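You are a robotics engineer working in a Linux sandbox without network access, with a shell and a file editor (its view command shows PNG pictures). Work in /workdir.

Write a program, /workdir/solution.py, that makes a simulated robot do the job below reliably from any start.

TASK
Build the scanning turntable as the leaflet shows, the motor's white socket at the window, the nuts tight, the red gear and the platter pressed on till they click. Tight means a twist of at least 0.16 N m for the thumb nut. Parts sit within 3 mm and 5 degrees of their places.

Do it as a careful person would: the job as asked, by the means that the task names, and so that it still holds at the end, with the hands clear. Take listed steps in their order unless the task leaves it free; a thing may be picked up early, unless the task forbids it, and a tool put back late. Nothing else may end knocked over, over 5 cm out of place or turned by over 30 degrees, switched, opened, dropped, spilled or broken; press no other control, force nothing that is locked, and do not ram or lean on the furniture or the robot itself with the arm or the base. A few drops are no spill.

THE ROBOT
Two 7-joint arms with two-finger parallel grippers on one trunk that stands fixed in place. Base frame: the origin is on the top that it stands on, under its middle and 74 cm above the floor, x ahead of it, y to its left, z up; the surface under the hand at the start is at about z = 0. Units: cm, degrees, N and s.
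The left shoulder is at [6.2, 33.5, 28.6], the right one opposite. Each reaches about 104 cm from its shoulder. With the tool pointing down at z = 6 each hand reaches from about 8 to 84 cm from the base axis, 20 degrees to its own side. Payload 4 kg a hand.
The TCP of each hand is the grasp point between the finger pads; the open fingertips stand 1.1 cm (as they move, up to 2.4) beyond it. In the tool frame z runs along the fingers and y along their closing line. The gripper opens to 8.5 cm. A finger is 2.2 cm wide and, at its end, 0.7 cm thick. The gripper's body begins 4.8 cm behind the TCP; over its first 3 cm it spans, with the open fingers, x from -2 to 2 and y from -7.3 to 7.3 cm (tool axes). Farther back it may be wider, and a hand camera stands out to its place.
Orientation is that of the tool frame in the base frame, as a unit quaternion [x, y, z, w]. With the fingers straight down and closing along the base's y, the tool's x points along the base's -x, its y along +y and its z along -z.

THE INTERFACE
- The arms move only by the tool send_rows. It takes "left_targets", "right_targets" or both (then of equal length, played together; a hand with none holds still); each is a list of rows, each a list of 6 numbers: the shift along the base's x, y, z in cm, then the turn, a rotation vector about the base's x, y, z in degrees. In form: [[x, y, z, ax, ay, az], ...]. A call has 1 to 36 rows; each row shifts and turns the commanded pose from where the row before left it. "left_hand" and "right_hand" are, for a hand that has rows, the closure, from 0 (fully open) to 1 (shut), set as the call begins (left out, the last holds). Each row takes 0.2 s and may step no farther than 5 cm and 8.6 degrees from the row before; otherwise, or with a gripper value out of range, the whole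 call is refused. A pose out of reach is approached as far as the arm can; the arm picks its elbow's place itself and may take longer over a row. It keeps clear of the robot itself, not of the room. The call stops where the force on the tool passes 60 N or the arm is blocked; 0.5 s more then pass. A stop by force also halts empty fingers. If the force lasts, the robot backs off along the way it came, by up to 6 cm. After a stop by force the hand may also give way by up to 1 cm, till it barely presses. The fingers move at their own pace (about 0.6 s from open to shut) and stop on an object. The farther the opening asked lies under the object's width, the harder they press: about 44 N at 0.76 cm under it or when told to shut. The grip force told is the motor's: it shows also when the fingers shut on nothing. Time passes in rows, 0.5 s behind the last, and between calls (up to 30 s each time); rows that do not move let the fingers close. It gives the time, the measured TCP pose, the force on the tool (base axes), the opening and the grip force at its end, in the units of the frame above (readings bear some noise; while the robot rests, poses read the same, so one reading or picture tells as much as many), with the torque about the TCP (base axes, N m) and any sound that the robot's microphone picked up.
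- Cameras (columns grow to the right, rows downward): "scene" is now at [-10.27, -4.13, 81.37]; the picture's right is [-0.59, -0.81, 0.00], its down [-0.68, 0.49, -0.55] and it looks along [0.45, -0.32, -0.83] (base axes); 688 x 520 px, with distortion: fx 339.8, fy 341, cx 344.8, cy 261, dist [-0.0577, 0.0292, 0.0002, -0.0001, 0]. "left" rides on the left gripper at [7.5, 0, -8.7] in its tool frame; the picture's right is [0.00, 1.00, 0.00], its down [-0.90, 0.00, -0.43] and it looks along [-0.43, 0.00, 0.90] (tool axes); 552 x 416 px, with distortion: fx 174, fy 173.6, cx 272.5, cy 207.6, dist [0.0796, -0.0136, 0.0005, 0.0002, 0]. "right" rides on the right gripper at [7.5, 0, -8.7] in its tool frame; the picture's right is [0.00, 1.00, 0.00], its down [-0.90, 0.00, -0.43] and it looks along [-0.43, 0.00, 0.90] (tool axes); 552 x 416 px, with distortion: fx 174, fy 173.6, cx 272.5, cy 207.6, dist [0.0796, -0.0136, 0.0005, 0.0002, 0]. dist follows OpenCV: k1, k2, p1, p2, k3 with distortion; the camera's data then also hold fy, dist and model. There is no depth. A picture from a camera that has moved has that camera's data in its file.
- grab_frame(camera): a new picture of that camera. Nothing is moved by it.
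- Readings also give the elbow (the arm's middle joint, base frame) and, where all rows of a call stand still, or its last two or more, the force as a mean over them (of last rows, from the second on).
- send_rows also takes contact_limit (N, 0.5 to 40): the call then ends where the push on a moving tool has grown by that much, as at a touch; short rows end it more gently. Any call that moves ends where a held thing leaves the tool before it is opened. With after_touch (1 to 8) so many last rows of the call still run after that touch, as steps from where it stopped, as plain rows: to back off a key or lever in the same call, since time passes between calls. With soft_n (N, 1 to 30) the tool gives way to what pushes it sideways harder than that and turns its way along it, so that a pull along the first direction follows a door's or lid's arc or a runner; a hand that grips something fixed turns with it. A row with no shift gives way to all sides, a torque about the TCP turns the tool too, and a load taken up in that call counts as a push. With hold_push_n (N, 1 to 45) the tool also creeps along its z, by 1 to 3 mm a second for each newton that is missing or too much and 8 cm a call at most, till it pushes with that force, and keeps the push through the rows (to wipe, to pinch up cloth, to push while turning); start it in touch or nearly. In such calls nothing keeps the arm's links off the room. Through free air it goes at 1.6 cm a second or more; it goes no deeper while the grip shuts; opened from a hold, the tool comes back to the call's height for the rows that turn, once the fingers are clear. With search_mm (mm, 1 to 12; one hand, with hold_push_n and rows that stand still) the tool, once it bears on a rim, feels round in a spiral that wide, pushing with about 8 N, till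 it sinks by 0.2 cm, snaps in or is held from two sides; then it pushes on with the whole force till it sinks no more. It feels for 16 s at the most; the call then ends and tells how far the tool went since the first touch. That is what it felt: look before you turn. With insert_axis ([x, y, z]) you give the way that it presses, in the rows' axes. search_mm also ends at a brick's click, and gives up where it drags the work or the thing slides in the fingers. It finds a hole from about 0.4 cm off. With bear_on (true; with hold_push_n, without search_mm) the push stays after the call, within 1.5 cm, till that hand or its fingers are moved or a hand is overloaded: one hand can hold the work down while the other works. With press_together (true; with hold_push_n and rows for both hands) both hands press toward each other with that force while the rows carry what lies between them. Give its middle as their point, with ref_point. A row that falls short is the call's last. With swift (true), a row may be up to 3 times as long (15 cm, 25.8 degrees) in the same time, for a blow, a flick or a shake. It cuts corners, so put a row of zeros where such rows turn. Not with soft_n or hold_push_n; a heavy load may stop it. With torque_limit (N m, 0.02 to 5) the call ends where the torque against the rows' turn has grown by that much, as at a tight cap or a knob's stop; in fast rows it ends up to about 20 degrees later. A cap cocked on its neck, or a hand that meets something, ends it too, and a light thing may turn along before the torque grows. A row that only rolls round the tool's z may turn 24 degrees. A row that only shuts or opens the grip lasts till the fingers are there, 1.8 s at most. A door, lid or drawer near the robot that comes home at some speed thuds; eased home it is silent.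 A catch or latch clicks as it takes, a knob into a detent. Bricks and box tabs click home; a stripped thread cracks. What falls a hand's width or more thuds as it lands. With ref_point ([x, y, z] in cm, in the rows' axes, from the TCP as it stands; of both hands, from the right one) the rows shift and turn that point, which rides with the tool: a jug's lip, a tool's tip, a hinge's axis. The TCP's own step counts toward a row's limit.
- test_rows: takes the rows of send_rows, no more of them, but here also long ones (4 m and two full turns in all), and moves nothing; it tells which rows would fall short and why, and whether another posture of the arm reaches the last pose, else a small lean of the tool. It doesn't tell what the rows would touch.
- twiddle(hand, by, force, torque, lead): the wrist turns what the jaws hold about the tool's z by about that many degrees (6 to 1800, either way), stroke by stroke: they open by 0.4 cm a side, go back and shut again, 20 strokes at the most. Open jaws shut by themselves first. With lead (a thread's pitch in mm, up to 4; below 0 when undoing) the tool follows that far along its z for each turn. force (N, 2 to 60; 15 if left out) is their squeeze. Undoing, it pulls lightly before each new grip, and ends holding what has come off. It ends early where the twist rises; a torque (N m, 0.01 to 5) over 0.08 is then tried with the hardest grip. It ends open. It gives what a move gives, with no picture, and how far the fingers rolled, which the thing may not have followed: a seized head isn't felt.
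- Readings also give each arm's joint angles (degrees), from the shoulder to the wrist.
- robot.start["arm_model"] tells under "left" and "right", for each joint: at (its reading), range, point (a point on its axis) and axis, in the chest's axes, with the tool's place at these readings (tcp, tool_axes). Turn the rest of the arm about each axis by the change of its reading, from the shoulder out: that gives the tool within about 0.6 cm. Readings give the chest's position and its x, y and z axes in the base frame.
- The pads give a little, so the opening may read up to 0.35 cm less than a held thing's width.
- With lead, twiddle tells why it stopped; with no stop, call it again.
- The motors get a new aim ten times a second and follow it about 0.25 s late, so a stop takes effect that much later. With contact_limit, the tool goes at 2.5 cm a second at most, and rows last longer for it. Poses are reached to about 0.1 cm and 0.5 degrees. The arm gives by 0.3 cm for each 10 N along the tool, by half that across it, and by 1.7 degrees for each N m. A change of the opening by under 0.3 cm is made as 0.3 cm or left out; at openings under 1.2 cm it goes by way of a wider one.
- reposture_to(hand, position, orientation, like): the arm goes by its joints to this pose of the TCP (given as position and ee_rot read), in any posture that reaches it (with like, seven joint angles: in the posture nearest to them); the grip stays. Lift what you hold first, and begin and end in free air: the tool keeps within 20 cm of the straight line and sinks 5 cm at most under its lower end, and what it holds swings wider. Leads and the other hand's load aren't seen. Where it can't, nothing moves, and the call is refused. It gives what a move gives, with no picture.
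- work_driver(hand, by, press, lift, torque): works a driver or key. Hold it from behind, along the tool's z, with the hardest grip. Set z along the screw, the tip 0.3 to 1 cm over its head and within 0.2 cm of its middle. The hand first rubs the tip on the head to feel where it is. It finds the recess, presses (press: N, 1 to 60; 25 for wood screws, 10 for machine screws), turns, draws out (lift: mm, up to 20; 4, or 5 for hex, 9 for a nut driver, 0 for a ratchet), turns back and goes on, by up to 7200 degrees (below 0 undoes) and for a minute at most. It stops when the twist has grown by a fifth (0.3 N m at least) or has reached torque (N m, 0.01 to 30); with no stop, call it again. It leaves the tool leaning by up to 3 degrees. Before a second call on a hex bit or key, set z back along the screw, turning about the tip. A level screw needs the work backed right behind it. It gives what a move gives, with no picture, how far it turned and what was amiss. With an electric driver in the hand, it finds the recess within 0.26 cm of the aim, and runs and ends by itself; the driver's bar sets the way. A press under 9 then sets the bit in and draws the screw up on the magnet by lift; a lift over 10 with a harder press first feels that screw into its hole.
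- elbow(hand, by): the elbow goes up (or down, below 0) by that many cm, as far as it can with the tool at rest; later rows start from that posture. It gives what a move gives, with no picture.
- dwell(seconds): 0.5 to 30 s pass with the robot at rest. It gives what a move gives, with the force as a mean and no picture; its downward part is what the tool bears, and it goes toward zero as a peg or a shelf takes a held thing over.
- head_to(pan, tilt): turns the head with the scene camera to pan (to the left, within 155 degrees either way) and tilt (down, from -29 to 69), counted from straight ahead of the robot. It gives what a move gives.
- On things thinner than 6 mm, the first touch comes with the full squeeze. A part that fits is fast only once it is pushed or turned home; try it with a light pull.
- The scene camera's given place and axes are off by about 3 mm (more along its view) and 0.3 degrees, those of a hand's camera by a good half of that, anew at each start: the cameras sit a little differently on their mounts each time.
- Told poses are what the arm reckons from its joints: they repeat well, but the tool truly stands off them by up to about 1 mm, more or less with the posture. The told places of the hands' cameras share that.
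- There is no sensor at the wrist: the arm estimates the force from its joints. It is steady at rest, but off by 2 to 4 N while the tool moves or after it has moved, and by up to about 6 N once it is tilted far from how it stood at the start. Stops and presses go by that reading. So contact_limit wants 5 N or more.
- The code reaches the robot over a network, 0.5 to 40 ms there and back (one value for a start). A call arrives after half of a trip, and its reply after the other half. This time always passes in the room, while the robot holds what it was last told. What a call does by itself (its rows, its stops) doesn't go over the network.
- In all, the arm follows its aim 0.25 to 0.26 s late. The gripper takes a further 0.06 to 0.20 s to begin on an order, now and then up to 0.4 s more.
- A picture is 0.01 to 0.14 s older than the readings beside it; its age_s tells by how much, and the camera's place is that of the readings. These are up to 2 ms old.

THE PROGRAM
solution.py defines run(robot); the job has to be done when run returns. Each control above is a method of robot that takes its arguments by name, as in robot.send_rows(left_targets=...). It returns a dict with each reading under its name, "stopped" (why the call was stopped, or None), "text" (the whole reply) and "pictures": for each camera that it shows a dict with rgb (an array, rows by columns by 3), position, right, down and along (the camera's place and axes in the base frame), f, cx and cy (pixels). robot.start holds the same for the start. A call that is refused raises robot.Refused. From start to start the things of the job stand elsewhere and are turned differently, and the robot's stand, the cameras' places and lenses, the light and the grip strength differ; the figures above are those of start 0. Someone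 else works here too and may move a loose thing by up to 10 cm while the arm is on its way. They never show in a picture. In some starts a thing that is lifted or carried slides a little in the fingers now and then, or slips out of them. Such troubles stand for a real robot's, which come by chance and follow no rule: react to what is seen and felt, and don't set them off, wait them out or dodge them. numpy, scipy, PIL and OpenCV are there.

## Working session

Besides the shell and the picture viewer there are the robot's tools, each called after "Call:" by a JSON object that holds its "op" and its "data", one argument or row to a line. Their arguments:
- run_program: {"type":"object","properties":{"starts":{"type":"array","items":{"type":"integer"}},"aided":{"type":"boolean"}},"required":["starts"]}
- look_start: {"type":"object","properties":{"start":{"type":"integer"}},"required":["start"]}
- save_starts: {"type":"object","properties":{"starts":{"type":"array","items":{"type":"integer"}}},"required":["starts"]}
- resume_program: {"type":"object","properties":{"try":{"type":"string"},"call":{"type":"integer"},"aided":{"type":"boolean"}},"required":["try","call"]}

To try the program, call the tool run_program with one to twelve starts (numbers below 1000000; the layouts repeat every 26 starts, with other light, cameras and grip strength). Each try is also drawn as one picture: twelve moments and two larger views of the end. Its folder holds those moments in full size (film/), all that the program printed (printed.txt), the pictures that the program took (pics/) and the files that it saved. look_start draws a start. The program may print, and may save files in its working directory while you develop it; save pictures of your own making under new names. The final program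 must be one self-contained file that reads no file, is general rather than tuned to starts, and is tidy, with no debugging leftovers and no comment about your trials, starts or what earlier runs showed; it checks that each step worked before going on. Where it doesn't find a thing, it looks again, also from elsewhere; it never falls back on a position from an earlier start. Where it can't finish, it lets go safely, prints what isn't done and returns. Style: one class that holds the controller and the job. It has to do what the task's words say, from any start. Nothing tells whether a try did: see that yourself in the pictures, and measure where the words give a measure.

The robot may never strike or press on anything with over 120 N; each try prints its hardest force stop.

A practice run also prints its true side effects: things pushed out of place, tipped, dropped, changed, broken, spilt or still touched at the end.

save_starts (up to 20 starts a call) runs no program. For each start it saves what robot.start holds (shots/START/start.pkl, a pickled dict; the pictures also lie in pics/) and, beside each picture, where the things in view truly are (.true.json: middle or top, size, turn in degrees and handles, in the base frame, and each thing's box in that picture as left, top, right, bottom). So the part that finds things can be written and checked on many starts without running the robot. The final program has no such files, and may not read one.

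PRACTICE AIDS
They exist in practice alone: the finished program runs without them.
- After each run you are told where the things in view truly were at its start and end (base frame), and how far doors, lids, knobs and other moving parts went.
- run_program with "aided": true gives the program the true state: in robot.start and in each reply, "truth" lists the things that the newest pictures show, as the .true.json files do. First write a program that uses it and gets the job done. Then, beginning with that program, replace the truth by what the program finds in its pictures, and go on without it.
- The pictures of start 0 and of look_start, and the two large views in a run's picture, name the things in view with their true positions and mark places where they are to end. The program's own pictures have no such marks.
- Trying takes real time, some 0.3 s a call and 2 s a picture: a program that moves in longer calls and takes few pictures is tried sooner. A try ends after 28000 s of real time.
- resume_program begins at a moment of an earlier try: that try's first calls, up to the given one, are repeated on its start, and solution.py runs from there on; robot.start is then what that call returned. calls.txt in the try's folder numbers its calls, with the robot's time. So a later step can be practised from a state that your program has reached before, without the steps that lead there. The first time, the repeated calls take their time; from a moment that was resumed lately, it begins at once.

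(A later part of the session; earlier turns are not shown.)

View /workdir/v/scenes0.png

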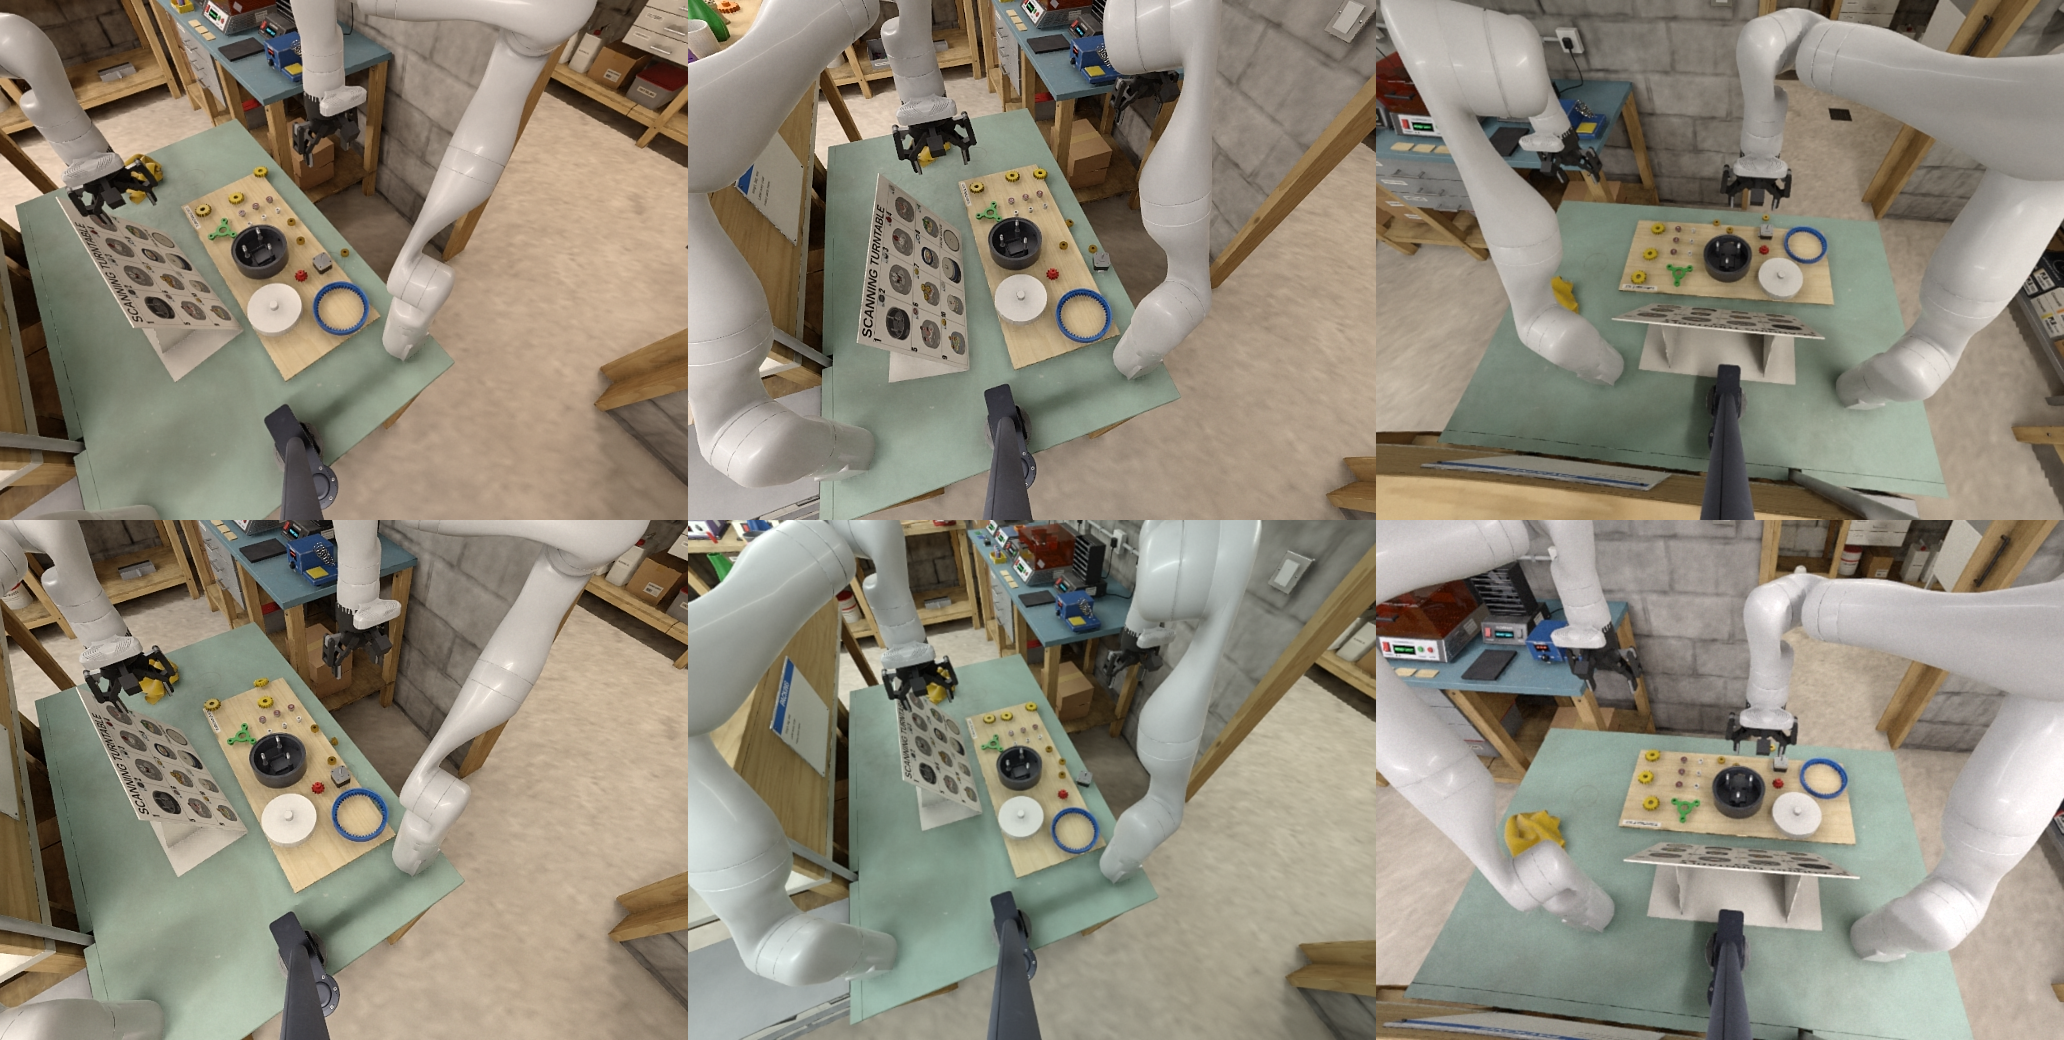

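```bash
cd /workdir; cat > /tmp/lay2.py <<'E'
import json,pickle,numpy as np
for s in range(26):
    seen={}
    for c in ['scene','right','left']:
        d=json.load(open(f'shots/{s}/pics/000_{c}.true.json'))
        for t in d['things']:
            seen[(t['name'],tuple(t['centre']))]=t
    st=pickle.load(open(f'shots/{s}/start.pkl','rb'))
    print('---',s,st['left_position'],st['right_position'],st['head pan, tilt'])
    out=[]
    for k,t in sorted(seen.items()):
        if t['name'] in('nylon spacer','planet bearing'):
            if abs(t['foot_top_z'][0]-(1.6 if 'nylon' in t['name'] else 2.0))<.05 and t['tilt']==0: continue
        out.append(f"{t['name'].split()[-1] if 'gear' not in t['name'] else t['name'].replace('gear','').strip()} {t['centre'][0]},{t['centre'][1]},{t['centre'][2]} y{t['yaw']:.0f}"+(f" T{t['tilt']}" if t['tilt'] else ''))
    print('   ',len(seen),' | '.join(out))
E
python3 /tmp/lay2.py
```

```text
--- 0 [54.14, 4.51, 28.82] [40.78, -36.03, 32.72] [-35.8, 56.4]
    16 bridge 61.7,-10.6,1.9 y0 | planet 71.7,-20.6,1.8 y0 | planet 73.1,-9.9,1.8 y90 | planet 78.0,-32.7,1.8 y-118 | ring 21.0,-25.5,2.3 y0 | sun 34.9,-22.2,2.6 y0 | nut 34.9,-36.7,0.7 y65 | nut 45.1,-28.3,1.9 y-177 | base 46.7,-16.7,5.6 y0 | motor 34.5,-28.7,4.3 y90
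--- 1 [45.9, -1.23, 36.16] [49.06, -46.6, 35.79] [-17.9, 57.0]
    16 bridge 60.1,-10.2,1.9 y1 | planet 72.3,-31.6,1.8 y-143 | planet 72.6,-9.5,1.8 y-13 | planet 74.0,-22.2,1.8 y129 | ring 19.5,-25.5,2.3 y1 | sun 33.4,-22.1,2.6 y1 | nut 38.5,-36.6,0.7 y-25 | nut 41.6,-28.4,1.9 y-105 | base 44.9,-14.9,5.6 y4 | motor 32.7,-36.4,3.1 y-108
--- 2 [47.31, 43.55, 28.44] [37.55, -2.52, 33.22] [5.1, 57.5]
    16 bridge 34.8,17.8,1.9 y91 | planet 33.2,30.2,1.8 y25 | planet 42.1,28.5,1.8 y22 | planet 52.8,28.1,1.8 y91 | ring 50.4,-22.6,2.3 y91 | sun 46.9,-8.8,2.6 y91 | nut 54.2,3.1,1.9 y91 | nut 62.0,-9.5,0.7 y93 | base 41.2,2.9,5.6 y91 | motor 53.4,-9.1,4.3 y-179
--- 3 [54.23, 3.46, 31.2] [39.23, -37.58, 31.66] [-32.4, 58.0]
    16 bridge 60.5,-11.9,1.9 y-2 | planet 69.6,-24.5,1.8 y159 | planet 77.7,-9.8,1.8 y-99 | planet 79.0,-27.3,1.5 y-69 T22 | ring 21.0,-27.9,2.3 y4 | sun 33.4,-22.8,2.6 y-2 | nut 39.0,-30.5,1.9 y-2 | nut 45.0,-34.9,1.2 y-2 T90 | base 45.3,-17.7,5.6 y-2 | motor 32.8,-29.3,4.3 y88
--- 4 [45.84, 2.84, 38.05] [43.75, -48.2, 32.51] [-19.7, 56.4]
    16 bridge 60.0,-11.0,1.9 y0 | planet 72.4,-20.7,1.8 y-80 | planet 73.3,-13.9,1.8 y0 | planet 74.1,-31.6,1.8 y71 | ring 19.3,-25.9,2.3 y0 | sun 31.9,-27.4,2.6 y150 | nut 39.0,-30.1,1.9 y0 | nut 44.2,-32.4,1.9 y-99 | base 45.0,-17.1,5.6 y0 | motor 35.1,-36.3,3.1 y142
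--- 5 [45.45, 29.96, 36.35] [37.46, -3.27, 27.9] [5.0, 55.3]
    16 bridge 34.9,15.4,1.9 y90 | planet 36.6,25.4,1.8 y90 | planet 45.6,29.1,1.8 y104 | planet 54.2,28.9,1.8 y-9 | ring 50.2,-25.2,2.3 y90 | sun 46.8,-11.3,2.6 y90 | nut 52.0,1.7,1.9 y1 | nut 61.8,-9.5,0.7 y60 | base 41.2,0.5,5.6 y90 | motor 53.3,-11.7,4.3 y-180
--- 6 [45.92, -1.93, 38.05] [39.3, -37.49, 30.49] [-28.6, 49.0]
    16 bridge 60.0,-11.0,1.9 y0 | planet 69.8,-9.2,1.8 y21 | planet 70.0,-20.9,1.8 y0 | planet 78.5,-32.8,1.4 y82 T21 | ring 19.3,-25.9,2.3 y0 | sun 33.2,-22.6,2.6 y0 | nut 36.5,-36.2,0.7 y-156 | nut 42.8,-34.1,1.0 y-153 T28 | base 45.0,-17.1,5.6 y0 | motor 34.5,-29.2,4.3 y-8
--- 7 [45.63, 6.01, 37.99] [39.88, -36.93, 29.77] [-25.3, 51.0]
    16 bridge 62.3,-9.1,1.9 y-138 | planet 72.5,-34.0,1.4 y-47 T21 | planet 75.2,-20.4,1.8 y-169 | planet 78.5,-10.7,1.7 y-35 T28 | ring 19.2,-24.9,2.3 y-1 | sun 33.2,-21.8,2.6 y-1 | nut 38.8,-29.4,1.9 y-1 | nut 43.5,-29.0,1.9 y-87 | base 45.1,-16.5,5.6 y-1 | motor 34.4,-35.1,3.1 y11
--- 8 [54.34, 0.2, 30.74] [52.79, -42.85, 30.38] [-34.3, 53.5]
    16 bridge 60.0,-11.0,1.9 y0 | planet 70.0,-20.9,1.8 y0 | planet 73.7,-30.2,1.8 y85 | planet 78.9,-12.6,1.5 y-85 T22 | ring 19.3,-25.9,2.3 y0 | sun 33.2,-22.6,2.6 y0 | nut 36.2,-28.6,1.9 y-126 | nut 41.8,-34.5,1.2 y0 T90 | base 44.9,-11.6,5.6 y-175 | motor 30.6,-31.7,4.3 y-11
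--- 9 [45.96, -0.86, 37.7] [48.85, -52.23, 28.68] [-35.0, 51.4]
    16 bridge 60.0,-11.0,1.9 y0 | planet 68.8,-6.3,1.8 y161 | planet 76.4,-15.5,1.8 y88 | planet 77.4,-25.4,1.8 y78 | ring 19.3,-25.9,2.3 y0 | sun 33.2,-22.6,2.6 y0 | nut 37.0,-35.1,0.7 y-177 | nut 41.0,-28.2,1.9 y65 | base 45.0,-17.1,5.6 y0 | motor 32.8,-29.1,4.3 y90
--- 10 [54.28, 2.66, 31.63] [53.02, -43.72, 27.67] [-28.6, 55.8]
    16 bridge 60.0,-11.0,1.9 y0 | planet 71.9,-31.9,1.8 y88 | planet 77.6,-22.1,1.8 y-141 | planet 77.8,-11.7,1.8 y-1 | ring 19.3,-25.9,2.3 y0 | sun 33.2,-22.6,2.6 y0 | nut 37.8,-35.7,0.7 y-131 | nut 45.0,-30.1,1.9 y0 | base 45.4,-13.1,5.6 y9 | motor 34.5,-29.1,4.3 y-166
--- 11 [40.37, 21.95, 30.94] [45.16, -8.49, 28.9] [1.5, 55.6]
    16 bridge 34.6,11.9,1.9 y164 | planet 34.8,22.6,1.8 y-147 | planet 46.8,26.4,1.8 y50 | planet 59.0,27.0,1.7 y-77 T29 | ring 51.7,-27.6,2.3 y90 | sun 48.3,-13.7,2.6 y90 | nut 55.8,-7.9,1.9 y90 | nut 55.8,-1.9,1.9 y90 | base 42.8,-1.9,5.6 y90 | motor 54.8,-14.1,4.3 y-180
--- 12 [39.18, 24.06, 34.95] [36.93, -7.26, 35.97] [3.6, 62.3]
    16 bridge 21.2,-2.2,1.9 y-140 | planet 15.7,7.5,1.8 y137 | planet 19.6,16.9,1.8 y-138 | planet 23.4,25.9,1.8 y124 | ring 61.7,-17.7,2.3 y137 | sun 49.3,-10.5,2.6 y137 | nut 47.1,7.3,1.0 y0 T28 | nut 53.8,1.8,0.7 y-90 | base 36.9,-6.5,5.6 y137 | motor 54.0,-6.1,4.3 y-133
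--- 13 [46.0, 0.87, 37.99] [42.44, -33.99, 28.48] [-32.9, 55.3]
    16 bridge 64.5,-10.4,1.9 y-129 | planet 70.0,-20.9,1.8 y0 | planet 74.1,-33.0,1.8 y164 | planet 77.6,-14.8,1.8 y-19 | ring 19.3,-25.9,2.3 y0 | sun 33.2,-22.6,2.6 y0 | nut 39.0,-28.5,1.9 y-29 | nut 45.0,-30.1,1.9 y0 | base 45.0,-17.1,5.6 y0 | motor 32.8,-29.1,4.3 y90
--- 14 [54.23, 3.36, 29.29] [42.44, -33.99, 32.43] [-15.1, 62.3]
    16 bridge 59.4,-10.1,1.9 y179 | planet 70.0,-20.9,1.8 y0 | planet 77.3,-11.5,1.8 y129 | planet 78.8,-30.9,1.5 y-3 T23 | ring 19.3,-25.9,2.3 y0 | sun 30.7,-22.4,2.6 y-55 | nut 37.3,-34.1,1.0 y-162 T29 | nut 44.3,-32.3,1.9 y70 | base 45.0,-17.1,5.6 y0 | motor 31.2,-32.4,4.3 y154
--- 15 [45.68, 4.99, 37.69] [44.97, -42.69, 31.33] [-16.2, 56.9]
    16 bridge 60.4,-12.0,1.9 y-1 | planet 70.3,-8.3,1.8 y26 | planet 71.1,-33.9,1.8 y-37 | planet 71.6,-21.9,1.8 y30 | ring 19.5,-26.4,2.3 y-1 | sun 33.5,-23.3,2.6 y-1 | nut 34.8,-35.2,0.7 y-79 | nut 40.1,-31.0,1.9 y-3 | base 45.8,-11.8,5.6 y-87 | motor 30.6,-29.7,4.3 y92
--- 16 [45.99, 0.52, 36.72] [40.48, -44.54, 33.51] [-20.8, 55.1]
    16 bridge 67.8,-8.6,1.9 y96 | planet 76.5,-13.1,1.8 y-161 | planet 76.7,-31.4,1.8 y114 | planet 76.8,-22.4,1.8 y-154 | ring 21.8,-28.4,2.3 y0 | sun 33.3,-22.5,2.6 y0 | nut 35.9,-34.2,1.0 y-69 T27 | nut 45.1,-30.0,1.9 y0 | base 45.1,-17.0,5.6 y0 | motor 32.9,-29.0,4.3 y90
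--- 17 [57.54, 5.56, 27.34] [40.59, -36.2, 32.12] [-16.5, 57.4]
    16 bridge 59.3,-8.6,1.9 y90 | planet 62.6,-34.2,1.4 y-94 T20 | planet 68.5,-23.1,1.8 y168 | planet 76.5,-11.0,1.8 y-23 | ring 19.3,-25.9,2.3 y0 | sun 33.2,-22.6,2.6 y0 | nut 39.0,-30.1,1.9 y0 | nut 43.9,-28.2,1.9 y108 | base 45.0,-17.1,5.6 y0 | motor 34.5,-36.2,3.1 y-44
--- 18 [39.2, 24.09, 34.02] [37.46, -2.98, 33.36] [0.1, 54.9]
    16 bridge 34.0,15.1,1.9 y-93 | planet 34.1,33.4,1.7 y-1 T27 | planet 41.4,31.4,1.8 y-3 | planet 57.4,31.9,1.8 y78 | ring 50.9,-25.7,2.3 y90 | sun 47.6,-11.8,2.6 y90 | nut 55.1,-6.0,1.9 y90 | nut 57.0,-0.5,1.9 y27 | base 42.1,0.0,5.6 y90 | motor 61.8,-7.9,3.1 y130
--- 19 [45.91, 1.21, 38.13] [47.8, -52.71, 32.75] [-32.6, 56.0]
    16 bridge 60.0,-11.0,1.9 y0 | planet 69.4,-26.7,1.8 y-125 | planet 70.0,-12.7,1.8 y0 | planet 78.6,-22.5,1.6 y-29 T25 | ring 19.3,-25.9,2.3 y0 | sun 33.2,-22.6,2.6 y0 | nut 37.6,-34.3,1.0 y-71 T27 | nut 45.8,-34.1,1.0 y-120 T28 | base 45.4,-12.7,5.6 y-91 | motor 32.8,-29.1,4.3 y90
--- 20 [46.68, 27.77, 35.68] [37.25, -5.16, 32.17] [4.9, 59.9]
    16 bridge 21.9,0.7,1.9 y135 | planet 12.4,17.6,1.5 y-136 T24 | planet 20.5,13.2,1.8 y-39 | planet 28.2,23.4,1.8 y-158 | ring 61.2,-17.5,2.3 y135 | sun 53.8,-9.1,2.6 y-73 | nut 43.1,8.7,1.9 y-165 | nut 50.3,-0.6,1.9 y135 | base 36.8,-5.6,5.6 y135 | motor 56.2,1.7,3.1 y30
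--- 21 [54.17, 3.99, 29.28] [41.31, -47.16, 38.04] [-23.2, 55.2]
    16 bridge 60.0,-11.0,1.9 y0 | planet 71.7,-10.0,1.8 y126 | planet 75.4,-31.3,1.8 y-74 | planet 75.6,-20.3,1.8 y65 | ring 19.3,-25.9,2.3 y0 | sun 33.2,-22.6,2.6 y0 | nut 35.1,-35.2,0.7 y-36 | nut 40.0,-36.1,0.7 y146 T180 | base 45.0,-17.1,5.6 y0 | motor 32.8,-29.1,4.3 y90
--- 22 [45.26, 30.21, 35.49] [37.22, -5.45, 30.71] [-11.9, 62.5]
    16 bridge 36.0,15.0,1.9 y90 | planet 37.4,23.1,1.8 y89 | planet 41.3,30.4,1.8 y59 | planet 57.7,26.2,1.8 y-16 | ring 50.9,-25.7,2.3 y90 | sun 47.6,-11.8,2.6 y90 | nut 53.7,-6.7,1.9 y-137 | nut 54.8,2.0,1.9 y180 | base 42.1,0.0,5.6 y90 | motor 62.0,-13.7,3.1 y84
--- 23 [45.8, 3.79, 38.05] [26.59, -74.72, 29.56] [-22.3, 50.0]
    16 bridge 61.2,-9.5,1.9 y78 | planet 70.0,-12.7,1.8 y0 | planet 75.4,-32.3,1.8 y77 | planet 77.4,-16.3,1.8 y49 | ring 19.3,-25.9,2.3 y0 | sun 30.2,-23.4,2.6 y-96 | nut 39.0,-30.1,1.9 y0 | nut 46.1,-32.4,1.9 y-108 | base 45.0,-17.1,5.6 y0 | motor 32.7,-37.2,3.1 y-39
--- 24 [54.27, 3.19, 31.96] [43.01, -40.2, 29.15] [-15.6, 57.2]
    16 bridge 61.2,-7.5,1.9 y6 | planet 69.1,-33.8,1.6 y-22 T24 | planet 74.8,-10.1,1.8 y86 | planet 76.6,-20.2,1.8 y-27 | ring 19.3,-25.9,2.3 y0 | sun 33.2,-22.6,2.6 y0 | nut 38.6,-35.7,0.7 y-110 | nut 42.6,-27.5,1.9 y-171 | base 45.0,-17.1,5.6 y0 | motor 32.4,-32.4,4.3 y51
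--- 25 [45.81, 4.11, 38.04] [48.48, -39.72, 32.58] [-16.5, 58.3]
    16 bridge 59.0,-8.8,1.9 y-102 | planet 69.5,-10.9,1.8 y146 | planet 69.8,-22.4,1.8 y-4 | planet 75.2,-32.4,1.8 y-112 | ring 19.3,-25.9,2.3 y0 | sun 33.2,-22.6,2.6 y0 | nut 36.0,-35.9,0.7 y-126 | nut 49.1,-31.8,1.9 y28 | base 45.0,-17.1,5.6 y0 | motor 32.8,-29.1,4.3 y90
```

```bash
cd /workdir; mkdir -p dev; cat > dev/cam.py <<'E'
import numpy as np, cv2, json, pickle
class Cam:
    def __init__(s,p):
        s.p=np.array(p['position'],float)
        R=np.array([p['right'],p['down'],p['along']],float)
        u,_,vt=np.linalg.svd(R); s.R=u@vt
        s.f=p['f']; s.fy=p.get('fy',p['f']); s.cx=p['cx']; s.cy=p['cy']; s.d=np.array(p.get('dist',[0]*5),float)
        s.K=np.array([[s.f,0,s.cx],[0,s.fy,s.cy],[0,0,1]]); s.rgb=p.get('rgb')
    def proj(s,P):
        P=np.asarray(P,float); q=(P-s.p)@s.R.T
        x=q[...,0]/q[...,2]; y=q[...,1]/q[...,2]; r2=x*x+y*y
        k1,k2,p1,p2,k3=s.d
        g=1+k1*r2+k2*r2*r2+k3*r2**3
        return np.stack([s.f*(x*g+2*p1*x*y+p2*(r2+2*x*x))+s.cx, s.fy*(y*g+p1*(r2+2*y*y)+2*p2*x*y)+s.cy],-1)
    def ray(s,uv):
        uv=np.asarray(uv,float); n=cv2.undistortPointsIter(uv.reshape(-1,1,2),s.K,s.d,None,None,(3,50,1e-9)).reshape(uv.shape)
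        return np.concatenate([n,np.ones(n.shape[:-1]+(1,))],-1)@s.R
    def onz(s,uv,z):
        d=s.ray(uv); return s.p+d*((z-s.p[2])/d[...,2])[...,None]
def load(path):
    p=json.load(open(path.replace('.png','.json'))); p['rgb']=cv2.imread(path)[:,:,::-1].copy(); return Cam(p)
def start(s): return pickle.load(open(f'/workdir/shots/{s}/start.pkl','rb'))
def tri(cams,uvs):
    A=np.zeros((3,3));b=np.zeros(3)
    for c,uv in zip(cams,uvs):
        d=c.ray(np.array(uv,float)); d/=np.linalg.norm(d); M=np.eye(3)-np.outer(d,d); A+=M; b+=M@c.p
    return np.linalg.solve(A,b)
def save(path,rgb,k=1):
    if k!=1: rgb=cv2.resize(rgb,None,fx=k,fy=k,interpolation=cv2.INTER_CUBIC)
    cv2.imwrite(path,rgb[:,:,::-1])
E
cd dev; python3 -c "
from cam import *
c=Cam(start(0)['pictures']['scene'])
for uv in [(240,330),(176,381),(132,328),(57,197)]: print(uv,c.onz(uv,0.))
for uv in [(288,380),(379,318),(266,175),(183,205)]: print(uv,c.onz(uv,1.2))
l=Cam(start(0)['pictures']['left'])
save('../v/a.png',l.rgb,2.5)
"
```

```text
(240, 330) [32.1884505 -1.8029697  0.       ]
(176, 381) [29.44980751 16.41686195  0.        ]
(132, 328) [49.03786068 21.00577712  0.        ]
(57, 197) [111.85318618  28.13545209   0.        ]
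(288, 380) [13.94004353 -5.39173794  1.2       ]
(379, 318) [ 13.72882704 -32.22912818   1.2       ]
(266, 175) [ 77.4471561  -34.09159618   1.2       ]
(183, 205) [81.0974688  -5.65619297  1.2       ]
```

View /workdir/v/a.png

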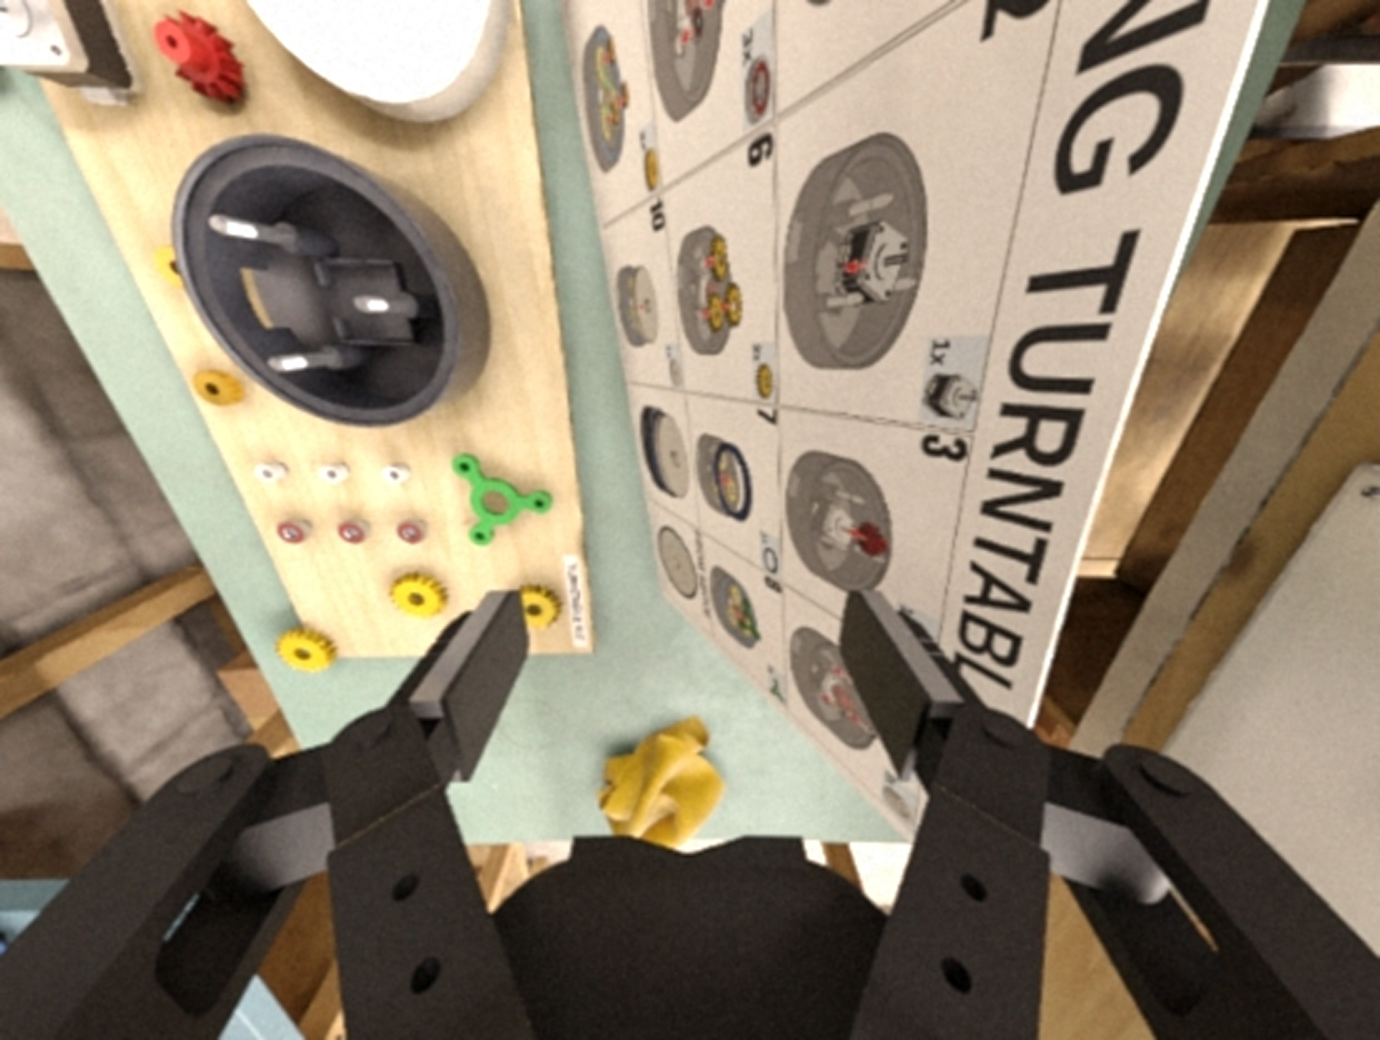

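```bash
cd /workdir/dev; python3 -c "
from cam import *
c=Cam(start(0)['pictures']['scene'])
l=Cam(start(0)['pictures']['left'])
n=np.cross(l.ray(np.array([1270/2.5,0.])),l.ray(np.array([1035/2.5,725/2.5])))
for uv in [(132,328),(57,197)]:
    d=c.ray(np.array(uv,float)); print(c.p+d*((l.p-c.p)@n)/(d@n))
print(l.onz(np.array([665/2.5,597/2.5]),0.2), l.onz(np.array([565/2.5,0/2.5]),0.2))
print(l.onz(np.array([593/2.5,653/2.5]),1.2), l.onz(np.array([520/2.5,0/2.5]),1.2))
"
cat > base.py <<'E'
import numpy as np, time
from scipy.spatial.transform import Rotation as Rot
DOWN=np.diag([-1.,1,-1])
def rz(a): return Rot.from_euler('z',a,degrees=True).as_matrix()
def rv(v): return Rot.from_rotvec(v,degrees=True).as_matrix()
class B:
    def __init__(s,robot):
        s.r=robot; s.last=robot.start
        s.cmd={h:s.pose(h) for h in('left','right')}
    def pose(s,h): return np.array(s.last[h+'_position'],float),Rot.from_quat(s.last[h+'_ee_rot']).as_matrix()
    def rows(s,h,p,R,step=4.5,turn=8.):
        p0,R0=s.pose(h)
        d=np.array(p,float)-p0; w=Rot.from_matrix(R@R0.T).as_rotvec(degrees=True)
        n=max(1,int(np.ceil(max(np.linalg.norm(d)/step,np.linalg.norm(w)/turn))))
        return [list(map(float,np.r_[d,w]/n))]*n
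    def go(s,h,p,R=None,step=4.5,turn=8.,grip=None,**kw):
        if R is None: R=s.pose(h)[1]
        rows=s.rows(h,p,R,step,turn)
        for i in range(0,len(rows),36):
            a={h+'_targets':rows[i:i+36]}
            if grip is not None: a[h+'_hand']=grip
            s.last=s.r.send_rows(**a,**kw)
        q,Q=s.pose(h)
        print('go',h,np.round(p,2),'err',np.round(q-p,2),np.round(Rot.from_matrix(Q@R.T).as_rotvec(degrees=True),1),'F',s.last[h+'_contact_force'],'gap',s.last[h+'_finger_gap'],s.last['stopped'],s.last[h+'_joint angles'])
        return s.last
    def shot(s,c): return s.r.grab_frame(camera=c)
E
cat > ../solution.py <<'E'
import sys,os
print(os.getcwd(), os.listdir('.'), os.path.exists('/workdir/dev/base.py'))
E
cat base.py >> ../solution.py; cat >> ../solution.py <<'E'
def run(robot):
    print(dir(robot))
    b=B(robot)
    b.go('left',[50,30,42],DOWN)
    # look at the leaflet: tool z towards +y and down
    R0=rz(90)@DOWN   # tool x = -y
    print(R0)
    b.go('right',[45,-22,32],R0)
    r=b.shot('right'); print(r['text']); print(r.keys()); print(b.last['text'], b.last['pictures'].keys())
    R=rv([35,0,0])@R0
    print(R)
    b.go('right',[54,-14,26],R)
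    b.shot('right')
    b.shot('scene')
E
```

```text
[29.88128658 12.88686385 26.28269535]
[71.3989336  17.44727085 26.95444358]
[73.40789999  2.74333901  0.2       ] [31.18029032 -2.32565113  0.2       ]
[79.89410236 -5.02184511  1.2       ] [31.64047552 -4.66105462  1.2       ]
```

Call:
{"op": "run_program", "data": {
  "starts": [0]
}}

```text
start 0: the program ran to its end; ended at 6 s after 6 calls; force stops 0; side effects: none; picture: runs/003_start0/film.png
truly, at the start (base frame, cm): turntable base middle [46.7, -16.7, 5.6], turned 0.0 degrees; turntable motor middle [34.5, -28.7, 4.3], turned 90.0 degrees; nylon spacer middle [59.2, -28.7, 2.1], turned 0.0 degrees; planet bearing middle [64.5, -28.7, 2.4], turned 0.0 degrees; planet gear middle [78.0, -32.7, 1.8], turned -118.0 degrees; nylon spacer middle [59.2, -23.9, 2.1], turned 0.0 degrees; planet bearing middle [64.5, -23.9, 2.4], turned 0.0 degrees; planet gear middle [71.7, -20.6, 1.8], turned 0.0 degrees; nylon spacer middle [59.2, -19.1, 2.1], turned 0.0 degrees; planet bearing middle [64.5, -19.1, 2.4], turned 0.0 degrees; planet gear middle [73.1, -9.9, 1.8], turned 90.0 degrees; ring gear middle [21.0, -25.5, 2.3], turned 0.0 degrees; gear bridge middle [61.7, -10.6, 1.9], turned 0.0 degrees; sun gear middle [34.9, -22.2, 2.6], turned 0.0 degrees; thumb nut middle [34.9, -36.7, 0.7], turned 65.0 degrees; thumb nut middle [45.1, -28.3, 1.9], turned -177.0 degrees
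truly, at the end (base frame, cm): turntable base middle [46.7, -16.7, 5.6], turned 0.0 degrees; turntable motor middle [34.5, -28.7, 4.3], turned 90.0 degrees; nylon spacer middle [59.2, -28.7, 2.1], turned 0.0 degrees; planet bearing middle [64.5, -28.7, 2.4], turned 0.0 degrees; planet gear middle [78.0, -32.7, 1.8], turned -118.0 degrees; nylon spacer middle [59.2, -23.9, 2.1], turned 0.0 degrees; planet bearing middle [64.5, -23.9, 2.4], turned 0.0 degrees; planet gear middle [71.7, -20.6, 1.8], turned 0.0 degrees; nylon spacer middle [59.2, -19.1, 2.1], turned 0.0 degrees; planet bearing middle [64.5, -19.1, 2.4], turned 0.0 degrees; planet gear middle [73.1, -9.9, 1.8], turned 90.0 degrees; ring gear middle [21.0, -25.5, 2.3], turned 0.0 degrees; gear bridge middle [61.7, -10.6, 1.9], turned 0.0 degrees; sun gear middle [34.9, -22.2, 2.6], turned 0.0 degrees; thumb nut middle [34.9, -36.7, 0.7], turned 65.0 degrees; thumb nut middle [45.1, -28.3, 1.9], turned -177.0 degrees
/workdir/runs/003_start0 ['.link', 'solution.py', 'printed.txt', 'pics'] True
['Refused', '__class__', '__delattr__', '__dict__', '__dir__', '__doc__', '__eq__', '__firstlineno__', '__format__', '__ge__', '__getattr__', '__getattribute__', '__getstate__', '__gt__', '__hash__', '__init__', '__init_subclass__', '__le__', '__lt__', '__module__', '__ne__', '__new__', '__reduce__', '__reduce_ex__', '__repr__', '__setattr__', '__sizeof__', '__static_attributes__', '__str__', '__subclasshook__', '__weakref__', '_answer', '_n', 'start']
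go left [50 30 42] err [ 0.1  -0.11 -0.12] [0.  0.1 0. ] F [1.0, 0.5, -0.2] gap 8.52 None [-9.1, 19.5, -20.7, 63.5, 6.8, 98.2, 170.4]
[[-2.22044605e-16 -1.00000000e+00  0.00000000e+00]
 [-1.00000000e+00  2.22044605e-16  0.00000000e+00]
 [ 0.00000000e+00  0.00000000e+00 -1.00000000e+00]]
go right [ 45 -22  32] err [-0.92 -2.63  0.13] [  0.2  -0.2 -17.4] F [0.4, -0.4, -0.4] gap 8.52 None [148.6, -63.2, 57.1, 92.7, 58.0, 117.4, 175.3]
taken
dict_keys(['stopped', 'text', 'taken', 'pictures'])
time: 5.2
left_position: [50.09, 29.91, 41.91]
left_ee_rot: [0.0, 1.0, 0.0, 0.0]
left_contact_force: [0.9, 0.4, -0.1]
left_moment: [0.03, 0.4, -0.07]
left_finger_gap: 8.52
left_finger_force: 0.0
left_joint angles: [-9.1, 19.4, -20.7, 63.5, 6.8, 98.1, 170.4]
left_elbow: [19.5, 35.8, 68.3]
right_position: [44.08, -24.63, 32.13]
right_ee_rot: [-0.592, 0.806, 0.0, 0.003]
right_contact_force: [0.4, -0.4, -0.4]
right_moment: [0.13, 0.08, 0.05]
right_finger_gap: 8.52
right_finger_force: 0.1
right_joint angles: [148.6, -63.2, 57.1, 92.7, 58.0, 117.4, 175.3]
right_elbow: [38.32, -51.71, 47.99]
right hand out of reach, approached as far as the arm can: row 10 (row 10: joint 6, 7 at its end (1 is at the shoulder); short by 0.4 cm and 3.0 degrees)
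right joints allow a turn about the tool's z of: [360.0, 0.0]
chest position: [-0.0, 0.01, 28.58]
chest axes: [[1.0, 0.0, 0.0], [0.0, 1.0, 0.0], [0.0, 0.0, 1.0]]
head pan, tilt: [-35.8, 56.4] dict_keys([])
[[-2.22044605e-16 -1.00000000e+00  0.00000000e+00]
 [-8.19152044e-01  1.81888292e-16  5.73576436e-01]
 [-5.73576436e-01  1.27359553e-16 -8.19152044e-01]]
go right [ 54 -14  26] err [-8.74 -9.09  5.2 ] [-30.    4.5 -15.2] F [1.0, -1.2, 0.4] gap 8.52 None [150.4, -68.0, 53.3, 93.0, 61.6, 117.5, 175.2]
```

```bash
cd /workdir/dev; cat > kin.py <<'E'
import numpy as np
from scipy.spatial.transform import Rotation as Rot
class Arm:
    def __init__(s,start,h):
        m=start['arm_model'][h]; s.at=np.array(m['at']); s.rng=np.array(m['range'])
        c=np.array(start['chest position']); s.pt=np.array(m['point'])+c; s.ax=np.array(m['axis']); s.ax/=np.linalg.norm(s.ax,axis=1)[:,None]
        s.tcp=np.array(m['tcp'])+c; s.R=np.array(m['tool_axes']).T
    def fk(s,q):
        R=np.eye(3); t=np.zeros(3); pts=[];axs=[]
        Rs=Rot.from_rotvec(s.ax*np.radians(np.array(q)-s.at)[:,None]).as_matrix()
        for i in range(7):
            pts.append(R@s.pt[i]+t); axs.append(R@s.ax[i])
            t=t+R@(s.pt[i]-Rs[i]@s.pt[i]); R=R@Rs[i]
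        return R@s.tcp+t,R@s.R,np.array(pts),np.array(axs)
    def ik(s,p,R,q0,margin=5,it=100):
        q=np.array(q0,float); lo=s.rng[:,0]+margin; hi=s.rng[:,1]-margin
        for k in range(it):
            P,Q,pts,axs=s.fk(q)
            e=np.r_[(p-P)/30,Rot.from_matrix(R@Q.T).as_rotvec()]
            if np.linalg.norm(e)<1e-4: return q
            J=np.vstack([np.cross(axs,P-pts).T/30,axs.T])
            for _ in range(3):
                dq=np.degrees(J.T@np.linalg.solve(J@J.T+1e-3*np.eye(6),e))
                blk=((q<=lo)&(dq<0))|((q>=hi)&(dq>0))
                if not blk.any(): break
                J[:,blk]=0
            dq*=min(1,20/max(abs(dq).max(),1e-9)); q=np.clip(q+dq,lo,hi)
        return None
E
python3 -c "
from kin import *; from cam import *; from base import *
st=start(0)
for h in ['left','right']:
    a=Arm(st,h); print(h); print(a.fk(np.zeros(7))[2].round(1)); print(a.fk(np.zeros(7))[3].round(2)); print(a.fk(np.zeros(7))[:2])
a=Arm(st,'right'); print(a.fk([148.6, -63.2, 57.1, 92.7, 58.0, 117.4, 175.3])[0])
R=rv([35,0,0])@rz(90)@DOWN
rng=np.random.default_rng(0)
for h in ['left','right']:
  a=Arm(st,h)
  for i in range(25):
    q=a.ik(np.array([54,-4,20.]),R,rng.uniform(a.rng[:,0],a.rng[:,1]))
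    if q is not None: print(h,q.round(0),a.fk(q)[2][3].round(0))
for s in range(26):
    st=start(s); print(s,st['left_joint angles'],st['right_joint angles'],st['arm_model']['right']['point'][0],st['chest position'])
"
```

```text
left
[[  6.   33.   15.7]
 [  6.   33.5  28.6]
 [  6.   34.2  49.6]
 [  6.   33.6  70.7]
 [  6.   32.9  91.5]
 [  6.   32.9 102.1]
 [  6.   32.9 118.8]]
[[ 0.  0. -1.]
 [-0.  1.  0.]
 [ 0.  0.  1.]
 [ 0.  1. -0.]
 [ 0. -0.  1.]
 [-0.  1. -0.]
 [ 0.  0.  1.]]
(array([  6.01088207,  32.8723435 , 133.03571691]), array([[-1.00000011e+00,  6.84707242e-05,  1.73941159e-04],
       [-6.84645427e-05, -1.00000000e+00,  3.55427825e-05],
       [ 1.73943593e-04,  3.55808689e-05,  1.00000011e+00]]))
right
[[  6.  -33.   15.7]
 [  6.  -33.5  28.6]
 [  6.  -34.2  49.6]
 [  6.  -33.5  70.7]
 [  6.  -32.9  91.5]
 [  6.  -32.9 102.1]
 [  6.  -32.9 118.8]]
[[ 0.  0.  1.]
 [ 0.  1.  0.]
 [-0.  0. -1.]
 [ 0.  1.  0.]
 [-0.  0. -1.]
 [ 0.  1.  0.]
 [-0.  0. -1.]]
(array([  6.00748628, -32.85938458, 133.04776757]), array([[-1.00000680e+00, -7.65194231e-05,  5.31817663e-06],
       [ 8.03585303e-05, -1.00000519e+00, -1.08249390e-04],
       [ 9.80687080e-06, -1.01529123e-04,  1.00000415e+00]]))
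[ 44.06128942 -24.6223877   32.11655129]
right [ 51.  51.  71.  93. -80.  92. -58.] [27. -8. 55.]
right [ 153.  -57.  105.   93. -148.  -49.   45.] [ 38. -48.  52.]
right [165. -40. 137.  92. 170. -45.  79.] [ 32. -38.  61.]
right [-11.  41. -41.  90. 170. -45.  77.] [ 33. -39.  61.]
right [  54.   61.   86.   93.   90. -106.  123.] [29. -4. 49.]
right [ -4.  37. -28.  90. 157. -47.  87.] [ 31. -35.  62.]
right [ -23.   77. -101.   90. -116.  -68.   23.] [ 43. -50.  39.]
right [ 53.  55.  78.  93. -85.  98. -57.] [28. -6. 52.]
right [ -10.   99. -136.   90.  -89. -102.   14.] [ 47. -42.  23.]
right [ 156.  -50.  116.   93.   16.   45. -123.] [ 36. -45.  56.]
right [-155.  -36. -157.   91.  -55.   65.  -67.] [ 28. -21.  63.]
right [ 165.  -40.  137.   92.  -10.   45. -101.] [ 32. -38.  61.]
right [ -20.   49.  -60.   90. -167.  -45.   59.] [ 35. -44.  57.]
0 [20.9, 37.5, -20.4, 58.8, 12.3, 85.6, 141.7] [112.2, -37.9, 75.6, 98.4, 36.6, 91.9, 141.2] [6.0, -33.0, -12.83] [-0.0, 0.01, 28.58]
1 [42.2, 30.3, 3.6, 55.7, -1.9, 94.1, 140.8] [20.1, 26.1, 62.3, 75.4, -22.9, 91.5, -141.1] [6.0, -33.0, -12.83] [-0.0, -0.01, 28.6]
2 [21.4, 21.8, 51.4, 91.1, -17.5, 75.5, -147.6] [41.0, 17.8, -4.1, 80.4, 1.3, 81.8, 134.9] [6.0, -33.0, -12.83] [-0.01, 0.0, 28.58]
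3 [23.7, 37.9, -17.6, 53.1, 10.7, 90.3, 142.3] [108.9, -40.9, 71.8, 101.8, 38.4, 92.6, 139.7] [6.0, -33.0, -12.83] [-0.0, 0.01, 28.58]
4 [34.7, 26.6, -4.2, 58.5, 1.9, 95.1, 141.7] [14.7, 16.6, 49.5, 88.8, -12.7, 80.5, -144.2] [6.0, -33.0, -12.83] [-0.0, 0.01, 28.58]
5 [-43.7, 27.0, -76.6, 82.0, 26.2, 91.0, 149.0] [38.2, 18.8, -6.9, 89.2, 2.3, 72.1, 134.6] [6.0, -33.0, -12.83] [-0.01, -0.01, 28.59]
6 [42.0, 31.4, 2.1, 50.3, -1.1, 98.3, 139.6] [108.7, -40.4, 73.5, 103.5, 38.4, 90.1, 140.1] [6.0, -33.0, -12.83] [-0.02, -0.02, 28.58]
7 [23.9, 24.2, -17.6, 63.5, 7.1, 93.1, 140.3] [110.1, -39.7, 75.8, 103.9, 38.3, 88.1, 140.3] [6.0, -33.0, -12.83] [-0.01, -0.01, 28.59]
8 [27.0, 41.1, -18.0, 48.1, 11.7, 92.1, 139.7] [21.5, 30.4, 57.1, 78.4, -25.3, 84.5, -145.8] [6.0, -33.0, -12.83] [0.0, -0.0, 28.59]
9 [41.5, 30.1, 2.9, 53.2, -1.5, 96.8, 140.8] [2.9, 26.3, 42.7, 82.1, -17.8, 78.5, -139.7] [6.0, -33.0, -12.83] [-0.0, -0.0, 28.58]
10 [24.5, 38.8, -18.1, 50.8, 11.2, 91.8, 141.6] [19.9, 31.7, 55.5, 81.3, -26.1, 80.4, -144.1] [6.0, -33.0, -12.83] [0.01, 0.02, 28.58]
11 [-34.7, 19.9, -70.2, 96.0, 19.1, 77.8, 141.5] [14.5, 24.4, -26.6, 81.6, 10.9, 76.6, 138.5] [6.0, -33.0, -12.83] [0.01, -0.0, 28.56]
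12 [131.5, -37.1, 73.1, 95.6, 35.5, 95.5, 121.6] [28.3, 13.0, -14.7, 82.4, 3.3, 85.0, 137.0] [6.0, -33.0, -12.83] [-0.01, -0.01, 28.59]
13 [33.2, 29.1, -11.1, 55.0, 5.5, 96.4, 137.7] [119.8, -43.1, 78.9, 102.1, 42.2, 88.6, 133.8] [6.0, -33.0, -12.83] [0.0, 0.0, 28.57]
14 [21.5, 38.7, -22.2, 56.2, 13.7, 87.3, 140.2] [118.6, -39.0, 78.1, 96.4, 38.1, 92.3, 138.1] [6.0, -33.0, -12.83] [-0.01, 0.01, 28.58]
15 [32.6, 24.2, -4.2, 62.8, 1.7, 92.9, 143.6] [30.7, 19.0, 61.7, 91.7, -17.0, 79.5, -147.1] [6.0, -33.0, -12.83] [0.03, 0.0, 28.57]
16 [32.2, 29.2, -13.1, 57.3, 6.2, 93.9, 136.7] [44.7, 21.5, 88.4, 94.9, -21.5, 84.9, -134.3] [6.0, -33.0, -12.83] [0.01, -0.01, 28.58]
17 [18.0, 41.9, -23.4, 54.1, 15.4, 86.4, 143.1] [112.3, -39.2, 74.9, 99.5, 37.6, 91.9, 140.0] [6.0, -33.0, -12.83] [0.0, -0.01, 28.58]
18 [129.7, -33.9, 76.8, 97.1, 32.9, 91.4, 125.3] [41.3, 17.2, -3.0, 81.0, 0.9, 81.8, 135.7] [6.0, -33.0, -12.83] [0.0, 0.01, 28.57]
19 [35.7, 28.3, -5.3, 55.5, 2.6, 96.3, 139.9] [3.4, 24.2, 45.3, 77.9, -17.1, 84.6, -139.1] [6.0, -33.0, -12.83] [0.01, -0.01, 28.57]
20 [-30.0, 20.9, -54.6, 80.7, 16.9, 87.0, 156.4] [34.9, 15.5, -8.8, 85.8, 2.4, 78.8, 136.1] [6.0, -33.0, -12.83] [0.0, 0.02, 28.58]
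21 [22.9, 37.5, -17.3, 57.4, 10.5, 86.4, 142.5] [27.1, 13.4, 63.9, 84.5, -12.0, 89.5, -143.7] [6.0, -33.0, -12.83] [-0.01, 0.02, 28.58]
22 [-45.0, 28.5, -79.1, 83.6, 28.0, 90.6, 147.4] [33.1, 15.8, -10.9, 88.2, 3.1, 76.3, 135.7] [6.0, -33.0, -12.83] [0.01, -0.01, 28.58]
23 [31.4, 25.8, -8.7, 59.9, 3.8, 94.6, 141.1] [-76.2, 23.5, -18.8, 80.2, 7.6, 77.5, -122.8] [6.0, -33.0, -12.83] [0.0, 0.01, 28.57]
24 [24.1, 38.2, -17.7, 51.3, 10.9, 91.8, 142.2] [29.7, 13.3, 51.2, 98.8, -10.9, 72.9, -156.0] [6.0, -33.0, -12.83] [0.0, -0.01, 28.59]
25 [30.9, 25.5, -8.9, 60.4, 3.8, 94.3, 141.4] [36.7, 27.7, 73.1, 84.9, -26.5, 86.8, -144.0] [6.0, -33.0, -12.83] [-0.01, -0.0, 28.59]
```

```bash
cd /workdir; cat > solution.py <<'E'
import sys; sys.path.insert(0,'/workdir/dev')
from base import *; from kin import *
def run(robot):
    b=B(robot); a=Arm(robot.start,'right')
    b.go('left',[50,30,42],DOWN)
    o=np.array([31.2,-2.3,.2]); u=np.array([.993,.117,0]); v=np.array([-1.3,15.2,26.1]); v-=u*(u@v); v/=np.linalg.norm(v); n=np.cross(u,v)
    R=rz(6.7)@rv([45,0,0])@rz(90)@DOWN
    def tcp(uu,vv,d): return o+uu*u+vv*v+d*n-R@np.array([7.5,0,-8.7])
    p=tcp(6,21,18); print(p)
    q=a.ik(p,R,[-11,41,-41,90,-10,45,-103]); print(q)
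    b.go('right',[40,-30,38])
    b.last=robot.reposture_to(hand='right',position=[40,-22,36],orientation=list(Rot.from_matrix(R).as_quat()),like=list(q)); print(b.last['text'])
    for vv,d,us in((20,14.5,(5.5,16,26.5,37)),(13,14.5,(37,26.5,16,5.5))):
        for uu in us:
            b.go('right',tcp(uu,vv,d),R); b.shot('right')
    R=rz(6.7)@rv([15,0,0])@rz(90)@DOWN
    b.go('right',tcp(5.5,12,18),R)
    for uu in (5.5,16,26.5,37):
        b.go('right',tcp(uu,9,16.5),R); b.shot('right')
E
```

```text
(no output)
```

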